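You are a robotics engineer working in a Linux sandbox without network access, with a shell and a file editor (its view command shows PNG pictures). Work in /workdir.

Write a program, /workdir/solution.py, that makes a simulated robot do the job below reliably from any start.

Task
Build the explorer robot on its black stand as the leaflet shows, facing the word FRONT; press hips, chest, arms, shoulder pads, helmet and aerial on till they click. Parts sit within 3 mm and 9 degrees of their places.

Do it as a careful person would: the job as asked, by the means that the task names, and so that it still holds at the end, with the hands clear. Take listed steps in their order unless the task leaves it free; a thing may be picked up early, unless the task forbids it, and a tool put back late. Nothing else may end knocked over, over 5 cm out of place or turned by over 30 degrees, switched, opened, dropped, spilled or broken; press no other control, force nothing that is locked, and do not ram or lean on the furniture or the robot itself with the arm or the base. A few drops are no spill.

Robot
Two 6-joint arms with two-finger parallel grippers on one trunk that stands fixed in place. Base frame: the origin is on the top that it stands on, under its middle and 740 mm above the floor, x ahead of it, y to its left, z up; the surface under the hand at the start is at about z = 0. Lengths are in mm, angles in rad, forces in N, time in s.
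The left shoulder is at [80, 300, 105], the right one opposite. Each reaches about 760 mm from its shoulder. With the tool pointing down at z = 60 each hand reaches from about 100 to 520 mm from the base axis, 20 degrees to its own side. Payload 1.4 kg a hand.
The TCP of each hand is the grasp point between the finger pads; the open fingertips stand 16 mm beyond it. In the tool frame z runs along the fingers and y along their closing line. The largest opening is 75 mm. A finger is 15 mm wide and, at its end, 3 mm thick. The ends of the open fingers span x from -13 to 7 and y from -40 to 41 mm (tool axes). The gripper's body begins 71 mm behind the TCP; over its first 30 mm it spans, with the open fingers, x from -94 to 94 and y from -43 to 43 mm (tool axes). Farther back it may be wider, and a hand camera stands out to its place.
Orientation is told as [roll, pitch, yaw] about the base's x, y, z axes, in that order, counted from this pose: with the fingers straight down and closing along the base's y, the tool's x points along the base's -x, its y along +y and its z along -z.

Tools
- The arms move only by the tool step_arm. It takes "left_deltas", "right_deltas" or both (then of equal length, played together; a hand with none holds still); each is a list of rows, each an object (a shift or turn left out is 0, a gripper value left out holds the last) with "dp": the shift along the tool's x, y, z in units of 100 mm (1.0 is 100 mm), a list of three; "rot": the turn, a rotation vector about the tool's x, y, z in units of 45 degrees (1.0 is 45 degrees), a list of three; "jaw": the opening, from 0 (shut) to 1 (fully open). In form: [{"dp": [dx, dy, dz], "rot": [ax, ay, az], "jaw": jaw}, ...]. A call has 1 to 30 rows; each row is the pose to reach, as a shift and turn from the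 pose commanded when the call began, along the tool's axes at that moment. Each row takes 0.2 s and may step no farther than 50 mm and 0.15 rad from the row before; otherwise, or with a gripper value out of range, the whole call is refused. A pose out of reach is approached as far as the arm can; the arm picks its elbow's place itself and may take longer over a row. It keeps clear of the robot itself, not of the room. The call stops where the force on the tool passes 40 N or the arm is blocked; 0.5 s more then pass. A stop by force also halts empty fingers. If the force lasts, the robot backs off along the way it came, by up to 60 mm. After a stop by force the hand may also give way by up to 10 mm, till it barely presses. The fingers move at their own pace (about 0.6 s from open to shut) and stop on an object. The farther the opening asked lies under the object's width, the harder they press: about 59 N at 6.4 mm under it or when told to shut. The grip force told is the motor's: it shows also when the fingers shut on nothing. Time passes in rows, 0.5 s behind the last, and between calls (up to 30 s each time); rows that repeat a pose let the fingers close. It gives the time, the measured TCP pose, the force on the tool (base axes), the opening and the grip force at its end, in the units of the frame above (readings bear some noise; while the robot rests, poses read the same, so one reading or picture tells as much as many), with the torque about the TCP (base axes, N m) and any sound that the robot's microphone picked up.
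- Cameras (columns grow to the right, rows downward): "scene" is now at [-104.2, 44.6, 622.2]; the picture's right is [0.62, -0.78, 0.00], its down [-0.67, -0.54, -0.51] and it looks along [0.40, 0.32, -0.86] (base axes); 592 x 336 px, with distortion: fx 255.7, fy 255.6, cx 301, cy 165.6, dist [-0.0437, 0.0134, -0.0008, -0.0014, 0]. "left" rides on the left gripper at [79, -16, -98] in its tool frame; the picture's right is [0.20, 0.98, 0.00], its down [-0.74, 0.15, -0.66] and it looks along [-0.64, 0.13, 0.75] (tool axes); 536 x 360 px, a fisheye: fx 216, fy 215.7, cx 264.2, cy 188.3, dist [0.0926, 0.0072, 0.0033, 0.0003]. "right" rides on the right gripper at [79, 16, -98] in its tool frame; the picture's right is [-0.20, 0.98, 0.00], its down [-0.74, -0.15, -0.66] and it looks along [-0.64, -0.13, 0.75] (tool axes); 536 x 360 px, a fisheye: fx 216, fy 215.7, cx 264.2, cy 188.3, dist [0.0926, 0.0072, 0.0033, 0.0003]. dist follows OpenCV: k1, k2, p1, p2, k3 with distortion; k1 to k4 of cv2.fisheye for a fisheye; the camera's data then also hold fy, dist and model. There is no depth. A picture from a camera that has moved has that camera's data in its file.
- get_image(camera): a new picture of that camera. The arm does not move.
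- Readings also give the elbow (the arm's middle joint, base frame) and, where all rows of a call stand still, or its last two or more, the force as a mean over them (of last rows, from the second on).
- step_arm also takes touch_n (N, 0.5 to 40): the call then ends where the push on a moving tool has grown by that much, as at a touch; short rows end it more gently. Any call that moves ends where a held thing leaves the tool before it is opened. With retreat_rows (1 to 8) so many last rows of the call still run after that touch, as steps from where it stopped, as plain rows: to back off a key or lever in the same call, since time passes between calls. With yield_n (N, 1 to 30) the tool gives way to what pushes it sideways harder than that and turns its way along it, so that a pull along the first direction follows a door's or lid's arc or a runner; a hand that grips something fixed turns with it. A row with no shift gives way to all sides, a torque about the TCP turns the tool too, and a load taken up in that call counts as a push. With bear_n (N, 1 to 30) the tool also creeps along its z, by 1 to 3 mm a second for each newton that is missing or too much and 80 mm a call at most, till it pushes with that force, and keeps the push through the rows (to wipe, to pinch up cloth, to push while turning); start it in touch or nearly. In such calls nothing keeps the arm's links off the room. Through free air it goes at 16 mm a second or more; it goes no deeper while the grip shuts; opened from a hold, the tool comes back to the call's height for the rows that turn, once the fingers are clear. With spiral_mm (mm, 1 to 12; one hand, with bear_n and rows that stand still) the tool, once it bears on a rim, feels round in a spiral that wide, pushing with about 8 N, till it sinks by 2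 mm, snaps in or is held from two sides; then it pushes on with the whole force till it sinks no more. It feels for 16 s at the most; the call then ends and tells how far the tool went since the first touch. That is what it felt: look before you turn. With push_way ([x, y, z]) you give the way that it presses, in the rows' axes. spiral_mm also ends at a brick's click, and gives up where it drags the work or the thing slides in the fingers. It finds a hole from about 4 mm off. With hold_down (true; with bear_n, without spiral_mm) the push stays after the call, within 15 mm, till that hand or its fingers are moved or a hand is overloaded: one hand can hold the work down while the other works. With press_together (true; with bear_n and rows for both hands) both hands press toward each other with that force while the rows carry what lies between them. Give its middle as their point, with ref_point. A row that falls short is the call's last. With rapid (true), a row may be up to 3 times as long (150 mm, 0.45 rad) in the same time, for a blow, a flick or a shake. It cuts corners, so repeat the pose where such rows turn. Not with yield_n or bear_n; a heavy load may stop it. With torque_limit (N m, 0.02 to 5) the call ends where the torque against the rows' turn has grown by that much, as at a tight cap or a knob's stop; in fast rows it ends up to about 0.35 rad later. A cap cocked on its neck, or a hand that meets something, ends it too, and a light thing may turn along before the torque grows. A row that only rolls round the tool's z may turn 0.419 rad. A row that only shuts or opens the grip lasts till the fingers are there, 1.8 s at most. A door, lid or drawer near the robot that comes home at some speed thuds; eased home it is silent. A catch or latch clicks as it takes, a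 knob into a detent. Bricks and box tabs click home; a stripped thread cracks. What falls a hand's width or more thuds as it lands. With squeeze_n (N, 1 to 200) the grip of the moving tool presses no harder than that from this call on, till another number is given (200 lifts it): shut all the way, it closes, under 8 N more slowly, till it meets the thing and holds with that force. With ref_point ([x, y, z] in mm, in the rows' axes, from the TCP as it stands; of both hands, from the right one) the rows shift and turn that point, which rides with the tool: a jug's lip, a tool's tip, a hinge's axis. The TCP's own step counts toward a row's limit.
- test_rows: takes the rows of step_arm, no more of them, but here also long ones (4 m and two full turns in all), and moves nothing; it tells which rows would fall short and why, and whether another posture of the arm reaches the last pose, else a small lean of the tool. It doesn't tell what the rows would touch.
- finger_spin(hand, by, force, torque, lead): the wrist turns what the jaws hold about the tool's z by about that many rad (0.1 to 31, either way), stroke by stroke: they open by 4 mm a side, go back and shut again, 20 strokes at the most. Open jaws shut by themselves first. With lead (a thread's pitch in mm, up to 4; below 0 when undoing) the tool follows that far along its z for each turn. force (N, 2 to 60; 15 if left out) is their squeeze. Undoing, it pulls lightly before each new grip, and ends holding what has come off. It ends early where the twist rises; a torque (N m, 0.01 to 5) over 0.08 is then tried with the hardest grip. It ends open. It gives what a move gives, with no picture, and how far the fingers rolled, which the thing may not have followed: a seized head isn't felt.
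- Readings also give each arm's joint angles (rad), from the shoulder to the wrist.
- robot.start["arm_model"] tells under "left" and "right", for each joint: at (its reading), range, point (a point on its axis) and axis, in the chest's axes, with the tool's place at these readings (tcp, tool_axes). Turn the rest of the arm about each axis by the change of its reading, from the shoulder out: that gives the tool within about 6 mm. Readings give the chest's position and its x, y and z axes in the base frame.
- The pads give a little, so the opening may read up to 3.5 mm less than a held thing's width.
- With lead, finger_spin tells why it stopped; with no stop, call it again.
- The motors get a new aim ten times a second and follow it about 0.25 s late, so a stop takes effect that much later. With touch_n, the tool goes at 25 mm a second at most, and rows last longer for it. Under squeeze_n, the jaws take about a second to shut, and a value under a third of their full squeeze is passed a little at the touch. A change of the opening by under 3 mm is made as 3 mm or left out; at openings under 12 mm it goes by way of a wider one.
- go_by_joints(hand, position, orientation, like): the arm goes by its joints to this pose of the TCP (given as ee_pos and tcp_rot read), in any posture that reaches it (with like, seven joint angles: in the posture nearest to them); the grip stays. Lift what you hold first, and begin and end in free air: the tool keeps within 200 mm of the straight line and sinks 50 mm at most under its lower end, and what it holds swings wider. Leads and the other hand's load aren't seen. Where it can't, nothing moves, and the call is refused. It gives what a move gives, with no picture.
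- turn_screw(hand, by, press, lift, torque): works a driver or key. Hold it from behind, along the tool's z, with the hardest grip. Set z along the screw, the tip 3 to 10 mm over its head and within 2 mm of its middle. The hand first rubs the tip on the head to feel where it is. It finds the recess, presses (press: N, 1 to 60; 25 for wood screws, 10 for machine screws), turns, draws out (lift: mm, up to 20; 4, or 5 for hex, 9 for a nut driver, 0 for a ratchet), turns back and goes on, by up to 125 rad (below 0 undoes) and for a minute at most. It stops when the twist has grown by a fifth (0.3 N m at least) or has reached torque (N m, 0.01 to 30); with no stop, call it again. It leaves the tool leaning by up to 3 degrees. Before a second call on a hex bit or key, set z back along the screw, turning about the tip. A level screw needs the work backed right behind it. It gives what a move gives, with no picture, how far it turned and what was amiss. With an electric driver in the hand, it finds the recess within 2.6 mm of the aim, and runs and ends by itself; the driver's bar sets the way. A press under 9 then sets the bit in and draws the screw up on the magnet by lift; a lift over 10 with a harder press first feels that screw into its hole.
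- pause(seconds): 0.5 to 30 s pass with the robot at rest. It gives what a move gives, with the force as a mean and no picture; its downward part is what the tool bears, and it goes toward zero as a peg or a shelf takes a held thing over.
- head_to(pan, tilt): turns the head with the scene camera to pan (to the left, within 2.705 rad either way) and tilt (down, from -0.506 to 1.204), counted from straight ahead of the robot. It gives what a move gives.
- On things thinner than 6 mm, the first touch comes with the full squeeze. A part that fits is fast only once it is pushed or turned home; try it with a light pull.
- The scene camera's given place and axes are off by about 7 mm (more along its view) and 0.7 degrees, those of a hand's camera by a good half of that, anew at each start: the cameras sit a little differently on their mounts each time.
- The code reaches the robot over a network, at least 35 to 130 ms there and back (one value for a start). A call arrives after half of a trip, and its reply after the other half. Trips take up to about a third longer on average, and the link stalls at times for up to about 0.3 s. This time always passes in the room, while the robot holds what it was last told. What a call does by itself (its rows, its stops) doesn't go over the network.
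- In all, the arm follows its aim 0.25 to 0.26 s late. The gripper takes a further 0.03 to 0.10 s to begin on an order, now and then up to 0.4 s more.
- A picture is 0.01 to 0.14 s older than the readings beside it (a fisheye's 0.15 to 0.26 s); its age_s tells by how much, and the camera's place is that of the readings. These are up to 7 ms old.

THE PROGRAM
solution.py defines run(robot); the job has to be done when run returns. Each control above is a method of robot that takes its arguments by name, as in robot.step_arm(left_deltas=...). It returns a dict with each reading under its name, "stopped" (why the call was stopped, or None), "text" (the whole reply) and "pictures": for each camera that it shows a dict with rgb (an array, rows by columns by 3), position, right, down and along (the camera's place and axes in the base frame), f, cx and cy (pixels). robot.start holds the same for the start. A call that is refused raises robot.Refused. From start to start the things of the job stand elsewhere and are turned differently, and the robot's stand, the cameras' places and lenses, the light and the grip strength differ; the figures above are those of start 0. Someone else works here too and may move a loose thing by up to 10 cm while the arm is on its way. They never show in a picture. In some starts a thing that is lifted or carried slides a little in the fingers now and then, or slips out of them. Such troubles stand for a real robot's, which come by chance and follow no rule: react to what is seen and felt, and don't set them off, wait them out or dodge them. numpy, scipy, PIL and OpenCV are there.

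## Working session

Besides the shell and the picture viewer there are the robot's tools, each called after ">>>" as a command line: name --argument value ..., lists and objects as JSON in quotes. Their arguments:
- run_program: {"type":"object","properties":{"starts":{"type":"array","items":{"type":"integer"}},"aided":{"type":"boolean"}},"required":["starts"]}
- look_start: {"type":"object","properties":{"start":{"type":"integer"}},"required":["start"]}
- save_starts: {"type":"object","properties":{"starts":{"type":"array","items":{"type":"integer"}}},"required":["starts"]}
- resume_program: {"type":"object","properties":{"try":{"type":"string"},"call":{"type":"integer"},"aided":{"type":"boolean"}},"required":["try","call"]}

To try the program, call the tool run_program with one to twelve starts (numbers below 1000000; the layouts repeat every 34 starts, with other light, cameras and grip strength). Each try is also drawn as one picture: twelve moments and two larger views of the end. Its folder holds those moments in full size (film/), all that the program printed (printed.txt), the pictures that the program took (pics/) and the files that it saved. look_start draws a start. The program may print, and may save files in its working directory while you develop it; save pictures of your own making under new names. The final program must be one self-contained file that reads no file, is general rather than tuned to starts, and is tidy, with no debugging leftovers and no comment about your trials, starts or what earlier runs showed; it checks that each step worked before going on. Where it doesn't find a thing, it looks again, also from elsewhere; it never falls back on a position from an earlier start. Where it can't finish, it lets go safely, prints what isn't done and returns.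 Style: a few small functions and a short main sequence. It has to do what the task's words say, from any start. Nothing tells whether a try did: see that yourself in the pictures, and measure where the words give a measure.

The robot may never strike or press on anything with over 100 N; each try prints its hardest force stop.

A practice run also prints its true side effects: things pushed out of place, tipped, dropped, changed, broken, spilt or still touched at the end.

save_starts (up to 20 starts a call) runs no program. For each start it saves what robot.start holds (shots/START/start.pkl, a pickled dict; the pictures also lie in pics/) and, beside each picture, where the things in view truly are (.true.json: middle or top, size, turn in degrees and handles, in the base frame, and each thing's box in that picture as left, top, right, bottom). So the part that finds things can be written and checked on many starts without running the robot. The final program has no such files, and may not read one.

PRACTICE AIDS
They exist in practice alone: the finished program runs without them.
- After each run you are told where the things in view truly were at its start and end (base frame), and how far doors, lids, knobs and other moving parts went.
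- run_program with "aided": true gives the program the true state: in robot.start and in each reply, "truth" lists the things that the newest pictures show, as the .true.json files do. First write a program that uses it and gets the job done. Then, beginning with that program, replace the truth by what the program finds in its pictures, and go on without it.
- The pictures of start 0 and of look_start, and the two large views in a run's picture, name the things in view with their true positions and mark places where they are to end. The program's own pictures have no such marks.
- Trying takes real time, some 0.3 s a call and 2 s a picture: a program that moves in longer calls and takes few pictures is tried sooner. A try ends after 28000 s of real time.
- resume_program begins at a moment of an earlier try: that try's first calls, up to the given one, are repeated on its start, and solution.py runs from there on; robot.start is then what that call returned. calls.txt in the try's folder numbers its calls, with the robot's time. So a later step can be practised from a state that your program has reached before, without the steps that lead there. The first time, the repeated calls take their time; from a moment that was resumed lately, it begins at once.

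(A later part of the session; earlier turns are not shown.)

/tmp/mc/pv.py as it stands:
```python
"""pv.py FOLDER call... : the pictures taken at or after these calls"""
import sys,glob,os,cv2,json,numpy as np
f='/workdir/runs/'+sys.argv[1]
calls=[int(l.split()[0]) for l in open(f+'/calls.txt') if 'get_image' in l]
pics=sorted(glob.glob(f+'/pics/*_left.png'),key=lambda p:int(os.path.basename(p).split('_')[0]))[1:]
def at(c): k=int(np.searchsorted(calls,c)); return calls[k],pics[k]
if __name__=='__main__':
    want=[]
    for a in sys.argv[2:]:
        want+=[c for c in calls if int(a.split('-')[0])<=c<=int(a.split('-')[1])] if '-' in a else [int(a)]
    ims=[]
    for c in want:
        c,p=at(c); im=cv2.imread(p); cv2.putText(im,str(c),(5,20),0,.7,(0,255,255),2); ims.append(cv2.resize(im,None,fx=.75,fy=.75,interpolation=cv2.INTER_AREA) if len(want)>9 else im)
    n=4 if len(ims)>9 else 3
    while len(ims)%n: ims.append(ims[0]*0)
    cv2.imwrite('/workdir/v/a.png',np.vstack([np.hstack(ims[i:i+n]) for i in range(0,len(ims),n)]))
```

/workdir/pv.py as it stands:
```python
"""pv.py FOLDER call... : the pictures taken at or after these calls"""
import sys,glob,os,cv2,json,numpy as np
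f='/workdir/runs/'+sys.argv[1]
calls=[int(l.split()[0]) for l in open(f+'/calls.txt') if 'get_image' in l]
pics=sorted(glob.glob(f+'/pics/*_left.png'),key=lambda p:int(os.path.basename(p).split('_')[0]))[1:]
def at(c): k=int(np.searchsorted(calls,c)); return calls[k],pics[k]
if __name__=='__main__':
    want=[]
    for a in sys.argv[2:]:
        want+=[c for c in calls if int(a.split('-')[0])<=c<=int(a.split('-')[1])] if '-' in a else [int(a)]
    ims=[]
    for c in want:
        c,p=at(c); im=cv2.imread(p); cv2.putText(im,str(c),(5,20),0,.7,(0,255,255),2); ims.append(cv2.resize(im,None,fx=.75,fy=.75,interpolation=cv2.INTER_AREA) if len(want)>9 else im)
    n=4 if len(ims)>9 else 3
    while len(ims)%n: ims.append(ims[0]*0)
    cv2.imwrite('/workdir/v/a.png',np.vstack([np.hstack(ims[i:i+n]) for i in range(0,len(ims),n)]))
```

```bash
cd /workdir; cat planner.py
```

```text
from bench import *

# ---------------------------------------------------------------- planning grasps, pinches and new grips

FAR = 450  # beyond this distance from the base, a part may have to be drawn nearer
PINCH_REACH = 665  # beyond this, the fingers cannot get round a part as wide as the helmet
HOUSING = np.vstack([WRIST.dots[::3], WRIST.points, gripper(20).points[-8:]])
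# first and last are the tool's pose in the part's frame as it is taken and as it is let go, before the pose that the
# hand comes from, goal where the part is brought, rest how it then lies, and ending what letting go there needs.
Plan = namedtuple("Plan", "cost first last width opening before ending goal rest")
Pinch = namedtuple("Pinch", "cost first last opening before")

def cheapest_chain(costs, tilts):
    """The cost of the best way from start to end, and its pairs of pose and grasp.

    Costs are by pose (start, end, then any places on the table) and grasp. If there are places, the way leads over
    one to three of them. They come in groups of tilts: a thing let go at any of these drops back into the first."""
    to_go, layers, ways = costs[1], [], []
    for _ in range(3 if len(costs) > 2 else 1):
        if len(costs) > 2:
            leaving = np.repeat(costs[2::tilts] + to_go, tilts, 0)
            arriving = costs[2:] + leaving.min(1)[:, None] + 10 + 4 * (np.arange(len(leaving)) % tilts > 0)[:, None]
            layers.insert(0, (arriving.argmin(0), leaving.argmin(1)))
            to_go = arriving.min(0)
        k = (costs[0] + to_go).argmin()
        total, way = costs[0, k] + to_go[k], [(0, k)]
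        for place_of, grasp_from in layers:
            n = place_of[k]
            way += [(n + 2, k), (n - n % tilts + 2, grasp_from[n])]
            k = grasp_from[n]
        ways.append((total, way + [(1, k)]))
    return min(ways)

def pinch_quality(poses, skin, halves):
    """For tool poses: how unsure a pinch is, and the middle and width of the skin within half its opening.

    It is sure where the fingers touch well inside their edges, right opposite each other, and not while open."""
    (tip, back, front, *_), R = FINGER[0], np.float32(poses[:, :3, :3].transpose(2, 0, 1))
    x, y, z = R @ np.float32(skin.T) - (R * np.float32(poses[:, :3, 3])).sum(-1, keepdims=True)
    depth = np.minimum(np.minimum(tip - z, front - x), (x - back + .95 * (tip - z)) / 1.38)
    caught = (depth > 0) & (z > -25) & (np.abs(y) < halves[:, None])
    low, high = np.where(caught, y, OPEN).min(1), np.where(caught, y, -OPEN).max(1)
    sides = [caught & (np.abs(y - end[:, None]) < 1.8) for end in (low, high)]
    shallow = sum(np.maximum(0, 8 - (depth * side).max(1)) for side in sides)
    touches = np.array([[(v * side).sum(1) / (side.sum(1) + .01) for v in (x, z)] for side in sides])
    skew = np.hypot(*touches[0] - touches[1]) / (np.abs(high - low) + 5)
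    outside = np.maximum(y - high[:, None], low[:, None] - y)
    grazed = (np.minimum(depth + 3, 16 + .2 * (tip - z) - outside) * (outside > 7)).max(1).clip(0, 6)
    sound = (caught.sum(1) > 10) & (np.maximum(high, -low) < halves - 2)
    return np.where(sound, 1.3 * shallow + 8 * skew + 1.5 * grazed, 30), (low + high) / 2, high - low

def pinch_poses(skin, azimuth, radius, dice, count=100000):
    """Tool poses, turned every way that keeps the hand off the table, whose tips reach just past a point of a skin."""
    slant, steepest = np.interp(radius, (500, 750), (100, 40)), np.interp(radius, (500, 750), (20, -45))
    angles = dice.uniform((azimuth - slant, -78, -115), (azimuth + slant, steepest, 115), (count, 3))
    poses = np.tile(np.eye(4), (count, 1, 1))
    poses[:, :3, :3] = Rot.from_euler("ZYZ", angles, degrees=True).as_matrix() @ DOWN
    poses[:, :3, 3] = dice.choice(skin, count) - poses[:, :3, :3] @ (FINGERTIP - 7 * Z)
    return poses[(poses[:, 2, :3] @ HOUSING[::4].T).min(1) + poses[:, 2, 3] > 2]

def within_reach(arm, poses):
    """The tool poses, drawn back as far as the arm's reach asks."""
    back = np.zeros_like(poses)
    back[:, :2, 3] = -unit(poses[:, :2, 2])
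    for step in (24, 12, 6, 3, 1.5, .75, .4):
        beyond = margin(arm.cal.rough_joints(poses + (step - .4) * back)) < .065
        poses = poses + beyond[:, None, None] * step * back
    return poses

class Planner(Bench):
    """Chooses grasps, and places on the table where a part can be gripped anew."""

    def __init__(self, robot):
        super().__init__(robot)
        self.known_pinches = {}

    def access(self, thing, at, G, width):
        """How the open hand gets at a thing that stands at a pose: cost, opening and the pose that it comes from."""
        others, T = self.obstacles(thing), at @ G
        for extra, need, cost in ((26, 5, 0), (16, 3, 1), (10, 1.5, 4)):
            opening = min(width + extra, OPEN)
            if is_free(self.arm, T, opening, others, need, floor=need + 1.5, room=.04):
                before = way_out(self.arm, T, opening, others + [(thing.shape, at)], 1.4)
                if before is not None:
                    return cost, opening, before

    def release(self, thing, seat, G, width):
        """How far above its seat a part held thus has to be let go: cost and height."""
        others = self.obstacles(thing)
        joints = lambda height: self.arm.joints(seat.at(height) @ G)
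        free = lambda height: min(clearance(self.arm, joints(height), w, others, far=6) for w in (width, width + 8))
        poses = [seat.at() @ G, seat.at(seat.entry + 10) @ G, seat.at(seat.entry + 10) @ seat.kind.lean @ G]
        if comfort(self.arm, np.array(poses)).max() == np.inf or free(seat.entry) < 2:
            return None
        for height in range(0, 1 if seat.click else min(53, int(seat.entry) - 6), 4):
            gap = free(height)
            roomy = gap > (4 if height > 8 else 1.5)
            if roomy and way_out(self.arm, seat.at(height) @ G, width + 8, others, 1.4) is not None:
                return height / 15 + (6 - gap) + (20 - self.headroom(seat, G)) / 3, height

    def headroom(self, seat, G):
        """How high the arm can hover over a peg or hole with a part held thus."""
        hover = lambda height: seat.at(seat.entry + height) @ seat.kind.lean @ G
        return next((height for height in (20, 15) if margin(self.arm.joints(hover(height))) > .05), 10)

    def choose(self, thing, end, finish, limit, places=(), tilts=1):
        """The first move of the best way to bring a thing to the pose end, where finish(G, width) rates the grasp.

        The way is chosen by rough costs; each of its grasps is then checked in full, till a way has passed."""
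        holds, spins, poses = grasps(thing.kind), thing.kind.spins, [thing.pose, end, *places]
        plain = np.array([g.G for g in holds])
        costs = np.array([[comfort(self.arm, T @ S @ plain) for S in spins] for T in poses], np.float32)
        costs += [g.drawback / 2 for g in holds]
        costs[1] *= 2 if places else 1
        least, found = costs.min(1), {}
        while len(found) < 4000:
            total, way = cheapest_chain(least, tilts)
            way = [(n, costs[n, :, k].argmin(), k) for n, k in way]
            unchecked = [link for link in way[-1:] + way if link not in found]
            if total > limit:
                return None
            if not unchecked:
                (_, i, k), (n, j, _) = way[:2]
                return Plan(total, spins[i] @ plain[k], spins[j] @ plain[k], holds[k].width, *found[way[0]][1:],
                            found[way[1]][1], poses[n], poses[way[2][0] if places else n])
            n, i, k = link = unchecked[0]
            G, width = spins[i] @ plain[k], holds[k].width
            found[link] = holds[k].fits and (finish(G, width) if n == 1 else self.access(thing, poses[n], G, width))
            extra = found[link][0] - (1 if places else .2) if found[link] else np.inf
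            costs[link if holds[k].fits else (..., k)] += extra * (2 if places and n == 1 else 1)
            least[:, k] = costs[:, :, k].min(1)

    def plan_mount(self, thing, seat, limit=50):
        """A flag that cannot well be mounted the right way round is mounted as nearly so as can be."""
        ways = [way for way in seat.turned(15) if self.nears(thing, way)]
        plans = (self.choose(thing, way.at(way.entry), partial(self.release, thing, way), bound)
                 for bound in ((14, limit) if seat.kind is FLAG else (limit,)) for way in ways)
        return next(filter(None, plans), None)

    def nears(self, thing, seat):
        """Whether a flag that is in its fist would face better in this seat than it does now."""
        if not seat.yaw or seat.height_of(thing) is None:
            return True
        return abs(seat.yaw) + .1 < abs(difference(thing.pose, self.seat().at())[5])

    def plan_lift(self, thing, limit):
        return self.choose(thing, thing.pose, lambda G, width: (0, 0), limit)

    def plan_move(self, thing, goal):
        return self.choose(thing, goal, lambda G, width: self.access(thing, goal, G, width), 50)

    def plan_regrasp(self, thing, limit=120):
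        """The move to a place on the table from which the thing will be easier to mount."""
        later, places = self.imagined(self.turn_of(thing), thing), self.places(thing)
        if not places:
            return None
        tasks = [(thing, seat.at(seat.entry), partial(later.release, thing, seat), limit)
                 for seat in later.seat().turned(45)]
        plan = next(filter(None, (self.choose(*task, places) for task in tasks)), None)
        if plan or thing.upright:
            return plan
        tilted = lambda T, way: thing.kind.tilted(T, way * unit(np.cross(Z, T[:3, 3] - BASE)))
        return self.choose(*tasks[0], [U for T in places for U in (T, tilted(T, 1), tilted(T, -1))], 3)

    def spots(self, thing):
        """A few free places in front of the arm, the roomiest and handiest first."""
        trunk, found, spots = self.arm.cal.trunk(), [], []
        for radius, azimuth in itertools.product(range(170, 460, 35), range(-45, 44, 8)):
            p = apply(trunk, about_base(azimuth, radius, 0, 0)[:3, 3]) * [1, 1, 0]
            column = p + [[0, 0, z] for z in (5, 30, 60, 120, 160)]
            room = min(shape.gap(T, column).min() for shape, T in self.obstacles(thing)) - thing.shape.radius
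            if room > 8:
                found.append((min(room, 90) / 15 - abs(radius - 270) / 60 - abs(azimuth) / 20, tuple(p)))
        for _, spot in sorted(found, reverse=True):
            if all(np.linalg.norm(np.subtract(spot, other)) > 60 for other in spots):
                spots.append(spot)
        return spots[:4]

    def places(self, thing):
        """Poses in which the thing could be set down; one that stands is kept standing."""
        kind = thing.kind
        rests = [T for T, lean in kind.rests if (lean > .15 if T[2, 2] > .99 else lean > .11 and not thing.upright)]
        return [pose(rz(yaw), spot) @ pose(p=-apply(T, kind.shape.middle) * [1, 1, 0]) @ T
                for spot in self.spots(thing) for T in rests[:2 if kind is FLAG else 8] for yaw in kind.yaws(T, 20)]

    def imagined(self, steps, thing, alone=False):
        """The bench as it will be when so many steps are done; if alone, without loose parts but this thing."""
        twin = copy.copy(self)
        twin.things, twin.built = list(self.things), list(self.built)
        while len(twin.built) < steps:
            part = Thing(twin.seat().kind, twin.seat().at())
            used = [t for t in twin.loose() if t.kind is part.kind and t is not thing][:1]
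            twin.things = [t for t in twin.things if t not in used] + [part]
            twin.built.append(part)
        twin.things = [t for t in twin.things if not alone or t is thing or t not in twin.loose()]
        return twin

    def turn_of(self, thing):
        """The next step that needs a part of this kind."""
        return first_step(thing.kind, len(self.built))

    def radius(self, thing):
        return self.bearing(thing.middle)[1]

    def way_to(self, thing, limit=14):
        """A grasp that lifts the thing, or else a pinch that draws it nearer or out of a tight spot."""
        return self.plan_lift(thing, limit) or (self.radius(thing) > FAR or limit > 14) and self.pinch(thing, limit)

    def strain(self, poses):
        """A cost for tool poses that stretch the arm, or bring the hand's housing near the table or the leaflet."""
        q = self.arm.cal.rough_joints(poses)
        housing = np.swapaxes(poses[:, :3, :3] @ HOUSING.T + poses[:, :3, 3:], 1, 2)
        room = np.min([housing[..., 2] + 2] + [t.shape.gap(t.pose, housing) for t in self.all(LEAFLET)], (0, 2))
        costs = 3 * np.abs(q[:, 4] - np.pi / 2) + 10 * np.maximum(0, .65 - q[:, 2])
        costs = costs + np.maximum(0, 12 - room) / 5 + np.maximum(0, 6 - room)
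        return np.where((margin(q) > .06) & (room > 2), costs, np.inf)

    def rate_pinches(self, thing, poses, halves):
        """Centres pinches on what they catch: poses, widths and costs. A good one also works high, low or short."""
        arm, skin, azimuth = self.arm, apply(thing.pose, thing.kind.skin), self.bearing(thing.middle)[0]
        poses = within_reach(arm, poses)
        poses[:, :3, 3] += pinch_quality(poses, skin, halves)[1][:, None] * poses[:, :3, 1]
        poses = within_reach(arm, poses)
        quality, middle, widths = pinch_quality(poses, skin, halves)
        errors = 3 * Z, -3 * Z, rz(np.radians(azimuth)) @ X * 3
        worst = np.max([pinch_quality(poses, skin + error, halves)[0] for error in errors], 0)
        tilts = np.abs(poses[:, 2, 1])
        finger = poses[:, 2] @ [*FINGERTIP, 1] - (widths / 2 + 12) * tilts
        costs = (quality + worst) / 2 + (2 + widths / 10) * tilts + np.maximum(0, 9 - finger) / 2 + self.strain(poses)
        possible = (np.abs(middle) < 2.5) & (finger > 4) & (widths < OPEN - 20) & (quality < 30)
        return poses, widths, np.where(possible, costs, np.inf)

    def pinches(self, thing):
        """Cost, tool pose and opening of many pinches of a thing, before and after bettering by random changes."""
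        dice = np.random.default_rng(0)
        poses = pinch_poses(apply(thing.pose, thing.kind.skin), *self.bearing(thing.middle), dice)
        poses = poses[margin(self.arm.cal.rough_joints(poses)) > 0][:2000]
        halves = dice.choice([12, 18, OPEN / 2], len(poses))
        poses, widths, costs = self.rate_pinches(thing, poses, halves)
        rough = [(costs[k], poses[k], widths[k] + 20) for k in np.argsort(costs)[:150]]
        for count, spread in zip(np.geomspace(600, 150, 30).astype(int), np.linspace(1, .2, 30)):
            best = np.argsort(costs)[:count]
            poses, widths, costs, halves = (values[best] for values in (poses, widths, costs, halves))
            changes = dice.normal(0, spread, (len(poses), 6)) * [3, 3, 3, .07, .07, .07]
            changed = np.reshape([moved(T, d, apply(T, FINGERTIP)) for T, d in zip(poses, changes)], (-1, 4, 4))
            tried = self.rate_pinches(thing, changed, halves)
            better = tried[2] < costs
            poses[better], widths[better], costs[better] = (values[better] for values in tried)
        return list(zip(costs, poses, widths + 20)) + rough

    def pinch(self, thing, limit):
        """The best free pinch; the plan's last pose is where the tool draws the thing to, straight back if it can."""
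        arm, far, others = self.arm, self.radius(thing) > FAR, self.obstacles(thing)
        key = b"".join(t.pose.tobytes() for t in [thing, *self.all(LEAFLET)])
        if key not in self.known_pinches:
            self.known_pinches[key] = self.pinches(thing)
        options = [(cost + 8 * abs(swerve) + arm.dislike(T[None])[0] / 2, T, opening, swerve)
                   for cost, T, opening in self.known_pinches[key]
                   if cost < limit and is_free(arm, T, opening, self.obstacles(), 2)
                   for swerve in (0, .45, -.45, .9, -.9) if cost + 8 * abs(swerve) < limit]
        for cost, T, opening, swerve in sorted(options, key=itemgetter(0)):
            back = unit((T[:3, 0] * T[2, 2] ** 4 - T[:3, 2] + (BASE - thing.middle) / 600 * far) * [1, 1, 0])
            way = between(T, pose(p=(140 if far else 85) * rz(swerve) @ back) @ T, 14.1)
            way = list(itertools.takewhile(lambda U: is_free(arm, lifted(U, 5), opening, others, 4, floor=2), way))
            worthwhile = len(way) > 4 and self.on_table(apply(way[-2] @ inv(T), thing.middle))
            before = way_out(arm, T, opening, self.obstacles(), 2) if worthwhile else None
            if before is not None:
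                return Pinch(cost, inv(thing.pose) @ T, inv(thing.pose) @ way[-2], opening, before)

    def stroke(self, thing, rake, T, back, G, width):
        """How far a rake that is held thus and laid behind a thing at T can draw it back: cost and shift."""
        arm, hand, others = self.arm, T @ G, self.obstacles(rake, thing)
        held, drawn = (rake.shape, inv(G)), (thing.shape, inv(hand) @ pose(p=-8 * back) @ thing.pose)
        if all(is_free(arm, lifted(hand, height), width, self.obstacles(rake), 4, held) for height in (0, 20, 35)):
            free = lambda shift: all(is_free(arm, pose(p=shift) @ hand, width, others, 4, load, floor)
                                     for load, floor in ((held, 0), (drawn, 9)))
            shifts = list(itertools.takewhile(free, np.outer(range(20, 221, 20), back)))
            if len(shifts) > 6:
                return (11 - len(shifts)) / 2, shifts[-2]

    def plan_rake(self, thing, rake):
        """A grasp with which the figure's left arm, tilted outward, hooks behind a far thing; or a move towards one."""
        azimuth, hook = self.bearing(thing.middle)[0], LEFT_FIST + 8 * Y
        plain, tasks = np.array([g.G for g in grasps(rake.kind)]), []
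        for slant, roll, tilt, side in itertools.product((0, -12, 12), range(-24, 25, 12), (45, 55, 65, 75), (0, 1)):
            R = Rot.from_euler("ZXY", (azimuth + slant, roll, -tilt), degrees=True).as_matrix() @ rz(side * np.pi)
            back = rz(np.radians(azimuth + slant)) @ -X
            T = pose(R, thing.middle - 40 * back - R @ hook)
            T = lifted(T, 6 - rake.shape.bottom(T))
            if apply(T, hook)[2] < 28:
                tasks.append((comfort(self.arm, T @ plain).min(), T, partial(self.stroke, thing, rake, T, back)))
        for places in ((), self.places(rake)):
            plans = [self.choose(rake, T, stroke, 2 * cost + 25 if places else cost + 15, places)
                     for cost, T, stroke in sorted(tasks, key=itemgetter(0))[:12] if cost < np.inf]
            if any(plans):
                return min(filter(None, plans), key=lambda plan: plan.cost)

    def blocker(self, thing):
        """The nearest loose part that keeps the hand from a thing."""
        arm, plan = self.arm, self.imagined(len(self.built), thing, True).way_to(thing, 25)
        poses = [thing.pose @ plan.first, thing.pose @ plan.last, plan.before] if plan else []
        gap = lambda other, T: clearance(arm, arm.joints(T), plan.opening, [(other.shape, other.pose)], floor=20)
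        blockers = [other for other in self.loose() if other is not thing and any(gap(other, T) < 6 for T in poses)]
        return min(blockers, key=self.radius, default=None)

    def plan_nudge(self, thing):
        """If only the leaflet keeps the hand from a thing: a push that slides its near end back by 4 cm."""
        alone = self.imagined(len(self.built), thing, True)
        for leaflet in self.all(LEAFLET):
            if leaflet.shape.gap(leaflet.pose, thing.middle) > 150 or alone.way_to(thing):
                return None
            side = np.sign(apply(inv(leaflet.pose), thing.middle)[0])
            goal = spun(leaflet.pose, side * .14, apply(leaflet.pose, -side * 90 * X))
            alone.things[alone.things.index(leaflet)] = Thing(LEAFLET, goal)
            return alone.way_to(thing) and self.plan_push(leaflet, side, goal)

    def plan_push(self, leaflet, side, goal):
        """The tool poses from and to which the shut fingers push one end of the leaflet, and where that then stands."""
        arm, others = self.arm, self.obstacles(leaflet)
        for x, z, slant, lean in itertools.product((190, 160, 130), (25, 50, 80), (-15, -30, 0), (40, 25, 10)):
            spot = np.array([side * x, .53 * z - 96, z])
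            R = tool(self.bearing(apply(goal, spot))[0] + slant, lean)
            before = lambda board, gap: pose(R, apply(board, spot - gap * Y) - R @ FINGERTIP)
            if all(is_free(arm, before(board, 20), 1, others + [(leaflet.shape, board)], 6, room=.1)
                   for board in (leaflet.pose, goal)):
                return before(leaflet.pose, 20), before(goal, 0), goal
```

```bash
cd /workdir; for s in 437073 560080; do awk '$4=="get_image" {printf "%s:%d ", $1,$2}' runs/071_start$s/calls.txt | cut -c180-1400; echo; done
```

```text
84:179 86:191 90:197 93:204 95:206 98:214 103:222 105:229 108:234 111:240 113:242 116:250 120:256 122:264 127:271 130:280 132:282 135:290 139:296 142:310 146:321 148:326 150:330 152:333 154:336 156:341 158:344 160:348 162:351 164:356 166:360 168:363 170:366 172:371 175:407 178:412 182:425 186:430 189:443 194:451 198:464 202:470 205:484 207:487 209:496 217:515 219:519 221:531 225:539 227:542 229:546 231:550 233:553 235:559 237:563 239:567 241:571 243:575 245:580 247:583 249:606 251:611 253:621 261:641 263:645 266:660 269:665 273:676 275:678 278:686 288:697 290:709 293:713 297:727 301:733 303:741 306:746 310:757 312:759 315:767 319:772 322:783 327:790 331:803 333:805 336:813 346:825 349:834 352:839 355:847 357:848 360:856 364:862 367:865 379:892 382:897 386:910 390:916 393:928 396:932 400:943 402:945 407:956 410:964 414:969 416:972 430:998 433:1002 437:1015 439:1017 442:1025 451:1036 454:1051 458:1056 462:1070 464:1072 467:1080 475:1090 477:1099 480:1103 484:1116 486:1118 489:1125 493:1131 497:1147 502:1153 506:1165 508:1167 511:1175 515:1182 518:1193 523:1200 526:1209 528:1211 531:1220 535:1226 538:1236 541:1240 544:1249 546:1251 549:1259 558:1270 562:1278 564:1281 566:1284 568:1289 571:1297 573:1301 57

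3:178 86:186 88:188 91:196 96:203 98:208 102:214 105:221 107:223 110:230 115:238 117:247 120:251 123:259 125:261 128:269 132:275 135:286 139:292 142:301 144:303 147:311 151:317 154:335 158:342 160:346 162:350 164:353 166:357 168:360 170:364 172:368 174:371 176:376 178:380 180:385 182:409 187:417 191:433 195:439 198:453 200:457 202:466 216:495 218:499 220:505 222:509 225:520 231:539 233:543 235:551 237:555 239:565 253:593 255:596 257:603 259:607 261:617 271:639 273:643 276:656 278:659 280:663 282:667 284:671 286:673 288:676 290:680 292:683 294:687 296:691 298:697 300:701 302:726 304:730 306:741 313:760 315:766 317:769 319:774 321:778 323:782 325:785 327:789 329:795 331:800 333:803 335:807 337:812 339:815 341:846 343:850 345:859 353:878 355:883 357:891 359:896 362:908 364:913 366:916 368:920 370:924 372:927 374:931 376:934 378:937 380:940 382:943 384:947 386:952 388:956 390:984 392:988 394:997 403:1018 405:1022 407:1030 409:1033 411:1045 418:1065 420:1067 422:1072 424:1076 426:1081 428:1084 430:1088 432:1093 434:1095 436:1101 438:1105 440:1110 442:1115 444:1142 446:1145 448:1155 454:1175 456:1180 458:1188 460:1192 462:1201 469:1219 471:1221 473:1225 475:1229 477:1235 479:1239 481:1243 483:1246 485:1250 4
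```

View /workdir/runs/071_start437073/film.png

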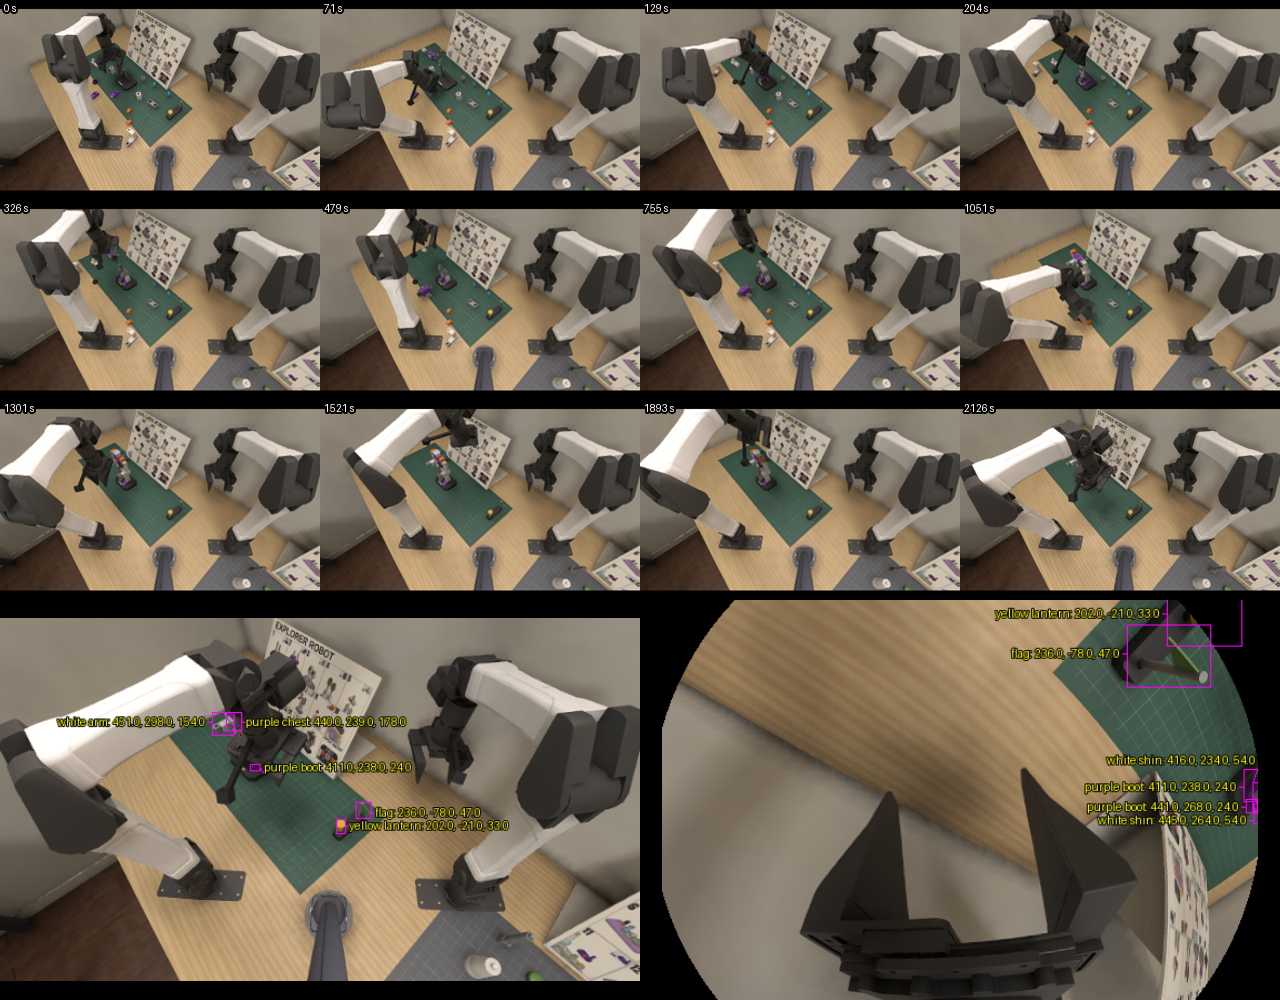

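```bash
cd /workdir; python3 pv.py 071_start437073 205-225 247-263; cp v/a.png v/b.png; python3 pv.py 071_start560080 200-278; cp v/a.png v/c.png; f=runs/071_start437073; sed -n 205,266p $f/calls.txt | awk '{printf "%s:%s:%s ", $1,$2,substr($4,1,3)}'; echo;  f=runs/071_start560080; sed -n 200,280p $f/calls.txt | awk '{printf "%s:%s:%s ", $1,$2,substr($4,1,3)}'
```

```text
205:484.2:get 206:487.6:ste 207:487.7:get 208:496.2:ste 209:496.3:get 210:499.1:ste 211:500.4:ste 212:504.4:ste 213:505.6:ste 214:507.7:ste 215:509.8:ste 216:514.9:ste 217:515.0:get 218:519.4:ste 219:519.6:get 220:530.9:ste 221:531.1:get 222:532.4:ste 223:534.7:ste 224:539.0:ste 225:539.1:get 226:542.4:ste 227:542.6:get 228:546.2:ste 229:546.5:get 230:550.3:ste 231:550.5:get 232:553.3:ste 233:553.4:get 234:559.3:ste 235:559.5:get 236:563.3:ste 237:563.5:get 238:567.2:ste 239:567.3:get 240:571.5:ste 241:571.6:get 242:575.7:ste 243:575.8:get 244:580.6:ste 245:580.7:get 246:583.5:ste 247:583.6:get 248:606.7:ste 249:606.8:get 250:611.0:ste 251:611.1:get 252:621.1:ste 253:621.3:get 254:624.7:ste 255:626.0:ste 256:629.8:ste 257:631.0:ste 258:634.3:ste 259:636.2:ste 260:641.6:ste 261:641.8:get 262:645.3:ste 263:645.4:get 264:657.8:ste 265:660.1:ste 266:660.3:get 
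200:457.3:get 201:466.8:ste 202:466.9:get 203:470.2:ste 204:471.4:ste 205:472.7:ste 206:473.9:ste 207:475.1:ste 208:476.4:ste 209:477.6:ste 210:478.9:ste 211:482.7:ste 212:483.9:ste 213:487.0:ste 214:489.4:ste 215:494.9:ste 216:495.0:get 217:498.9:ste 218:499.0:get 219:505.8:ste 220:505.9:get 221:509.1:ste 222:509.2:get 223:519.8:ste 224:520.6:ste 225:520.8:get 226:524.6:ste 227:528.7:ste 228:529.9:ste 229:533.5:ste 230:539.6:ste 231:539.8:get 232:542.9:ste 233:543.0:get 234:551.3:ste 235:551.4:get 236:554.9:ste 237:555.0:get 238:565.2:ste 239:565.4:get 240:568.8:ste 241:570.1:ste 242:571.3:ste 243:572.6:ste 244:573.8:ste 245:575.0:ste 246:576.4:ste 247:577.6:ste 248:581.7:ste 249:582.9:ste 250:585.9:ste 251:588.0:ste 252:593.3:ste 253:593.4:get 254:596.4:ste 255:596.5:get 256:603.6:ste 257:603.7:get 258:607.0:ste 259:607.2:get 260:617.7:ste 261:617.8:get 262:620.8:ste 263:622.1:ste 264:623.3:ste 265:624.5:ste 266:628.8:ste 267:630.0:ste 268:632.6:ste 269:634.5:ste 270:639.8:ste 271:639.9:get 272:643.8:ste 273:643.9:get 274:654.6:ste 275:655.9:ste 276:656.0:get 277:659.0:ste 278:659.1:get 279:663.5:ste 280:663.6:get 
```

View /workdir/v/b.png

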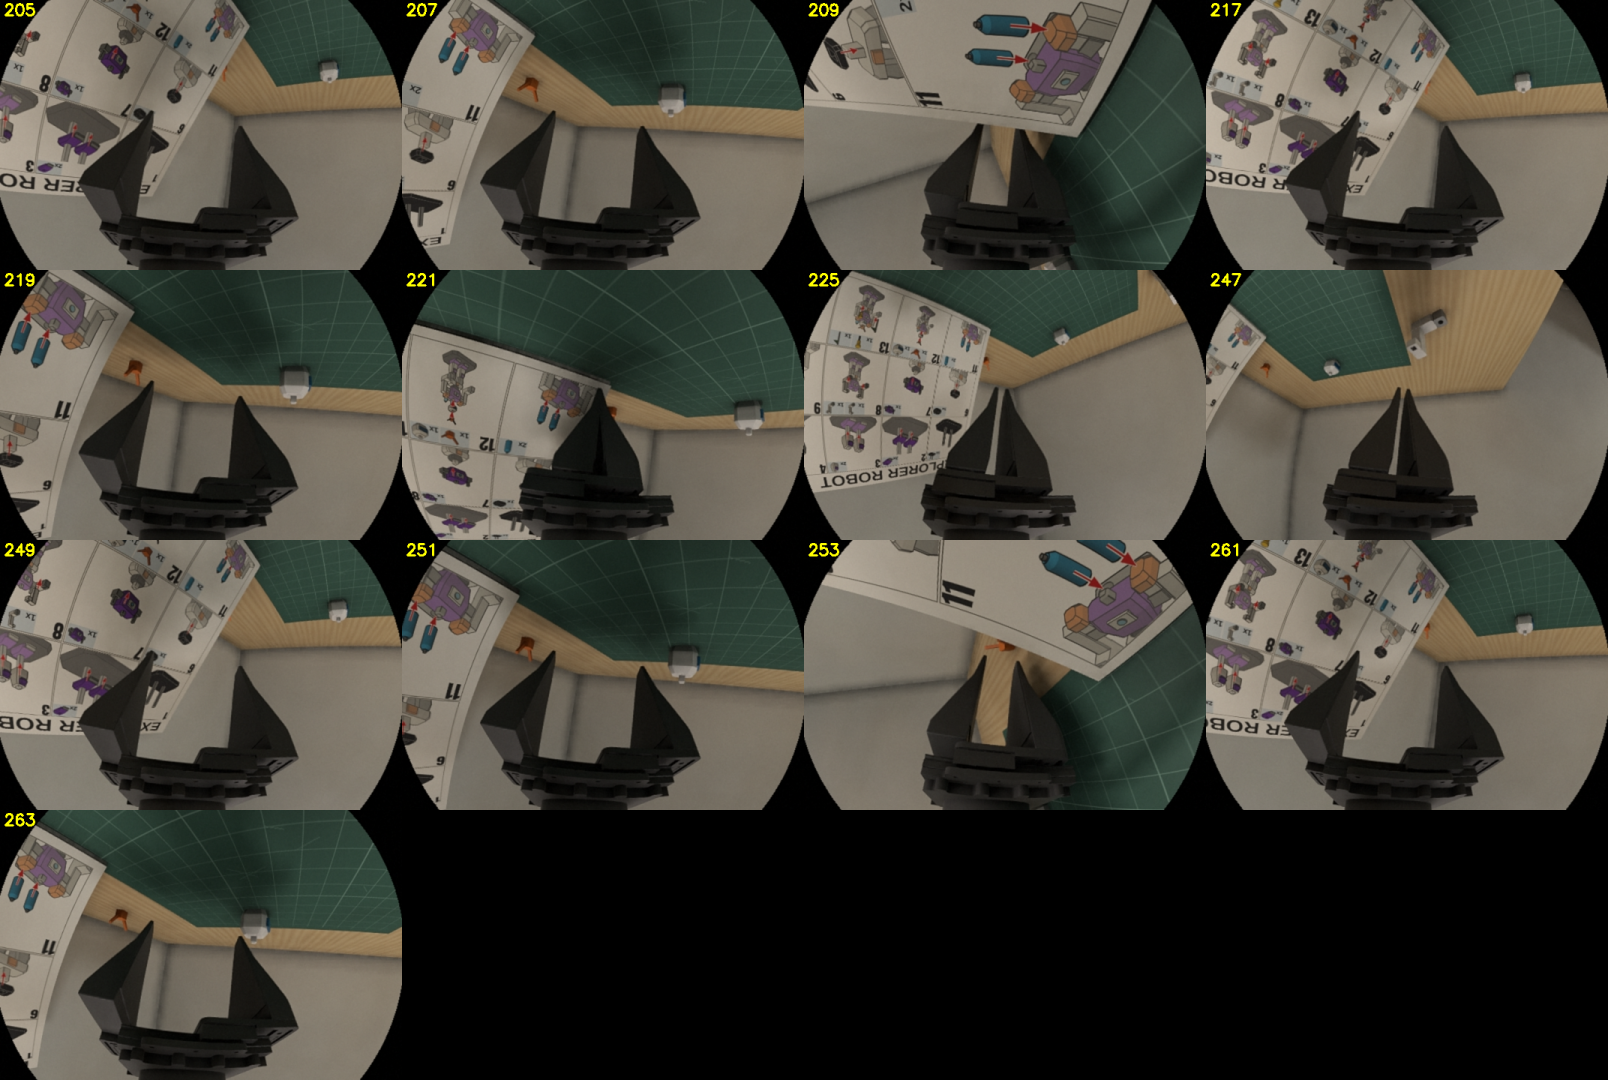

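View /workdir/v/c.png

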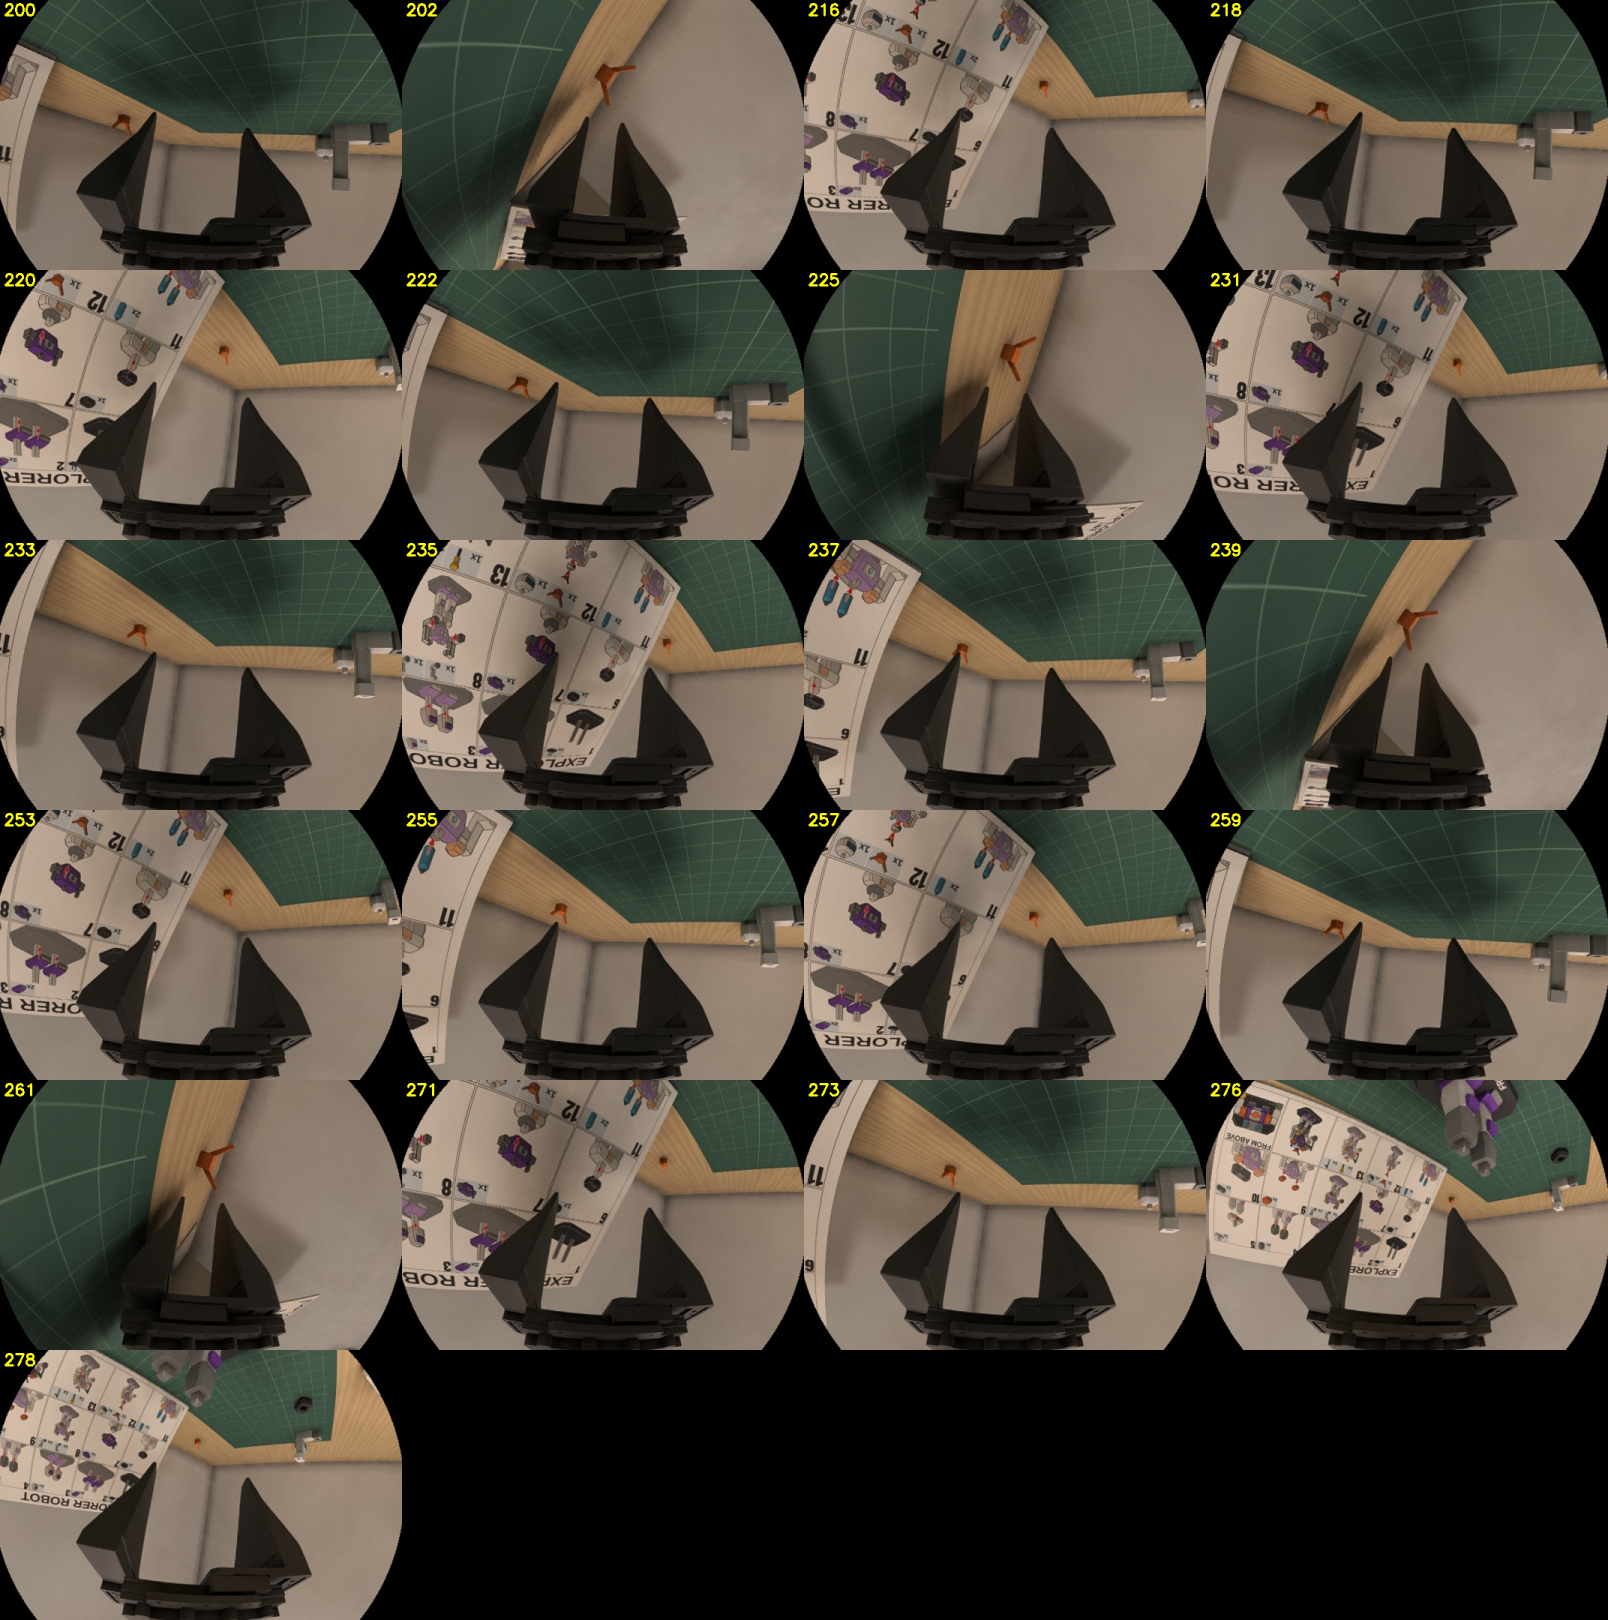

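```bash
cd /workdir; grep -h "pinch aerial" -A1 runs/05[2-9]*/printed.txt runs/06*/printed.txt | grep -v "^--" | grep "pinch\|carried" | cut -c1-170 | sed 's/\(\.[0-9][0-9]\)[0-9]*/\1/g' | head -0; for d in runs/05[2-9]* runs/06*; do grep -h "pinch aerial" -A1 $d/printed.txt | grep "pinch\|carried" | sed 's/\(\.[0-9][0-9]\)[0-9]*/\1/g' | awk -v d=${d#runs/} '/pinch/{printf "\n%s %s",d,$0} /carried/{printf " C %s", $2}'; done | cut -c1-170; echo; grep -n "LIMITS =" -A2 kin.py; grep -n "^AERIAL" -A5 parts.py; grep -n "^FINGER\|^CORNER" -A1 parts.py shapes.py
```

```text
052_start13   pinch aerial 6.85 tilt 0.66 tip z 19.53 4.16 3.8 by 126.0 miss [0.74 0.13 0.89] C 3.5
052_start14   pinch aerial 5.73 tilt -0.71 tip z 19.86 5.86 0.0 by 126.0 miss [ 5.42  0.49 14.51]
052_start14   pinch aerial 2.73 tilt 0.64 tip z 17.52 3.79 3.8 by 126.0 miss [1.68 0.03 1.57] C 3.6
053_start15   pinch aerial 6.58 tilt 0.66 tip z 19.47 4.24 3.4 by 126.0 miss [1.31 2.41 5.87] C 3.2
053_start16   pinch aerial 5.58 tilt 0.64 tip z 14.19 3.76 3.6 by 112.0 miss [ 1.18 -0.06  5.94] C 3.4
053_start17   pinch aerial 5.76 tilt -0.14 tip z 16.84 5.15 3.5 by 126.0 miss [-2.44  0.36 -0.83] C 3.5
053_start18   pinch aerial 5.38 tilt -0.71 tip z 17.81 5.83 5.0 by 126.0 miss [-1.68  1.75  0.05] C 4.8
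053_start18   pinch aerial 10.94 tilt 0.13 tip z 10.53 17.00 16.8 by 126.0 miss [1.72 0.28 0.72] C 15.8
054_start21   pinch aerial 22.81 tilt 0.0 tip z 23.0 4.97 0.0 by 126.0 miss [-3.46 -0.48 -7.35]
054_start21   pinch aerial 17.19 tilt -0.44 tip z 21.7 4.86 0.0 by 56.0 miss [ 3.55  0.11 17.47]
054_start21   pinch aerial 19.22 tilt -0.44 tip z 21.7 4.86 0.8 by 56.0 miss [ 0.6  -1.18  4.42]
054_start21   pinch aerial 17.15 tilt -0.29 tip z 22.26 5.02 0.0 by 56.0 miss [0.06 1.15 1.11]
054_start21   pinch aerial 14.98 tilt 0.0 tip z 20.0 7.77 0.0 by 126.0 miss [-1.52  0.22 -6.83]
054_start21   pinch aerial 15.06 tilt -0.58 tip z 22.27 4.61 5.3 by 56.0 miss [-1.48 -0.87 -5.62] C 5.3
054_start21   pinch aerial 7.12 tilt -0.27 tip z 13.45 5.79 3.8 by 126.0 miss [ 1.14  0.31 -1.54] C 3.4
060_start57   pinch aerial 14.16 tilt 0.82 tip z 21.05 5.99 0.0 by 126.0 miss [ 3.81  1.37 -1.52]
060_start57   pinch aerial 16.7 tilt 0.93 tip z 22.87 5.53 3.1 by 112.0 miss [ 0.69  1.72 -2.41] C 2.8
060_start57   pinch aerial 0.42 tilt -0.01 tip z 11.95 46.99 47.2 by 70.0 miss [-1.32 -6.29 -0.38] C 46.9
060_start58   pinch aerial 11.28 tilt 0.83 tip z 20.29 5.37 3.5 by 126.0 miss [-0.97  1.24  1.77] C 3.1
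060_start58   pinch aerial 1.26 tilt -0.3 tip z 13.77 4.91 3.5 by 84.0 miss [1.46 1.5  0.16] C 3.5
060_start59   pinch aerial 12.98 tilt 0.86 tip z 21.5 5.50 0.0 by 84.0 miss [-0.54 -0.85 -3.49]
060_start59   pinch aerial 9.39 tilt -0.8 tip z 21.24 4.82 3.5 by 56.0 miss [-0.03 -2.36  0.46] C 3.2
060_start59   pinch aerial 2.25 tilt 0.71 tip z 18.52 4.37 3.5 by 126.0 miss [ 0.37 -0.33  2.29] C 3.2
060_start60   pinch aerial 5.71 tilt -0.71 tip z 18.31 5.22 4.6 by 126.0 miss [ 1.55 -1.39 -8.44] C 4.0
060_start66   pinch aerial 9.36 tilt -0.84 tip z 20.92 4.97 3.4 by 126.0 miss [ 2.02  1.65 -3.43] C 0.0
060_start66   pinch aerial 0.95 tilt 0.04 tip z 26.18 4.48 3.6 by 56.0 miss [ 0.79 -0.7  -0.67] C 3.6
066_start145   pinch aerial 3.52 tilt -0.59 tip z 17.28 4.59 4.9 by 126.0 miss [ 0.2  -0.72 -0.17] C 4.6
066_start47   pinch aerial 5.84 tilt -0.67 tip z 19.16 3.98 3.4 by 126.0 miss [ 1.18 -0.28  0.53] C 3.4
066_start47   pinch aerial 3.95 tilt 0.0 tip z 7.04 14.16 13.8 by 126.0 miss [1.55 0.88 1.7 ] C 13.4
066_start47   pinch aerial 3.86 tilt 0.0 tip z 4.53 14.62 15.5 by 126.0 miss [ 0.53  1.73 -0.75] C 15.1
066_start68   pinch aerial 9.17 tilt -0.69 tip z 18.18 5.45 5.4 by 126.0 miss [-1.58 -1.56 -4.28] C 5.4
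068_start210926   pinch aerial 12.07 tilt 0.83 tip z 20.97 5.38 3.2 by 126.0 miss [-0.71  0.89 -0.24] C 3.4
068_start210926   pinch aerial 1.45 tilt -0.28 tip z 13.69 4.81 3.4 by 98.0 miss [ 1.04 -0.47  0.96] C 3.4
069_start210926   pinch aerial 6.14 tilt -0.02 tip z 6.61 17.22 15.5 by 126.0 miss [ 1.53  2.34 -0.11] C 15.3
069_start210926   pinch aerial 4.72 tilt -0.03 tip z 4.7 14.92 15.8 by 70.0 miss [-0.82 -0.75 -1.82] C 15.5

31:LIMITS = np.array([[-2.583, 3.019], [-1.536, 2.059], [.42, 3.054], [-1.536, 1.536], [.035, 3.107], [-2.059, 2.059]])
32-
33-
137:AERIAL = Kind("aerial", [("orange", solid) for solid in (block(0, 13.6, 16, 16, 2), *FEELERS)],
138-              [((0, 0, 8), Y, 16, 0), ((0, 0, 14.5), Y, 16, 1), ((0, 0, 24.8), X, 47.8, 12)], turns=2)
139-FLAG = Kind("flag", [("grey", rod(0, 88, 8)), *CLOTH.solids],
140-            [((0, 0, 76), rz(a) @ Y, 8, 6 * abs(a)) for a in np.radians(range(-30, 31, 10))]
141-            + [((0, 0, 30), rz(a) @ Y, 8, 2) for a in np.radians(range(0, 180, 30))]
142-            + [((0, y, z), X, 8, 3) for y in (-2, 2) for z in (32, 44)])
shapes.py:106:FINGER = [(14.7, -3.8, 6.3, .1, 2.6), (8.7, -11, 6.1, .3, 3.8), (-6.3, -23.3, 6, .6, 5.9),
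shapes.py-107-          (-23.3, -33.7, 8.6, .5, 9.1), (-46.3, -51, 9.4, 1.1, 17.4), (-63, -56, 11, 1, 24)]
shapes.py:108:FINGERTIP, CORNER = np.array([1, 0, 14.7]), np.array([6.3, 0, 14.7])
shapes.py-109-LENS = pose(np.array([[.203, -.738, -.643], [.979, .153, .133], [0, -.657, .754]]), (79, -16, -98))
```

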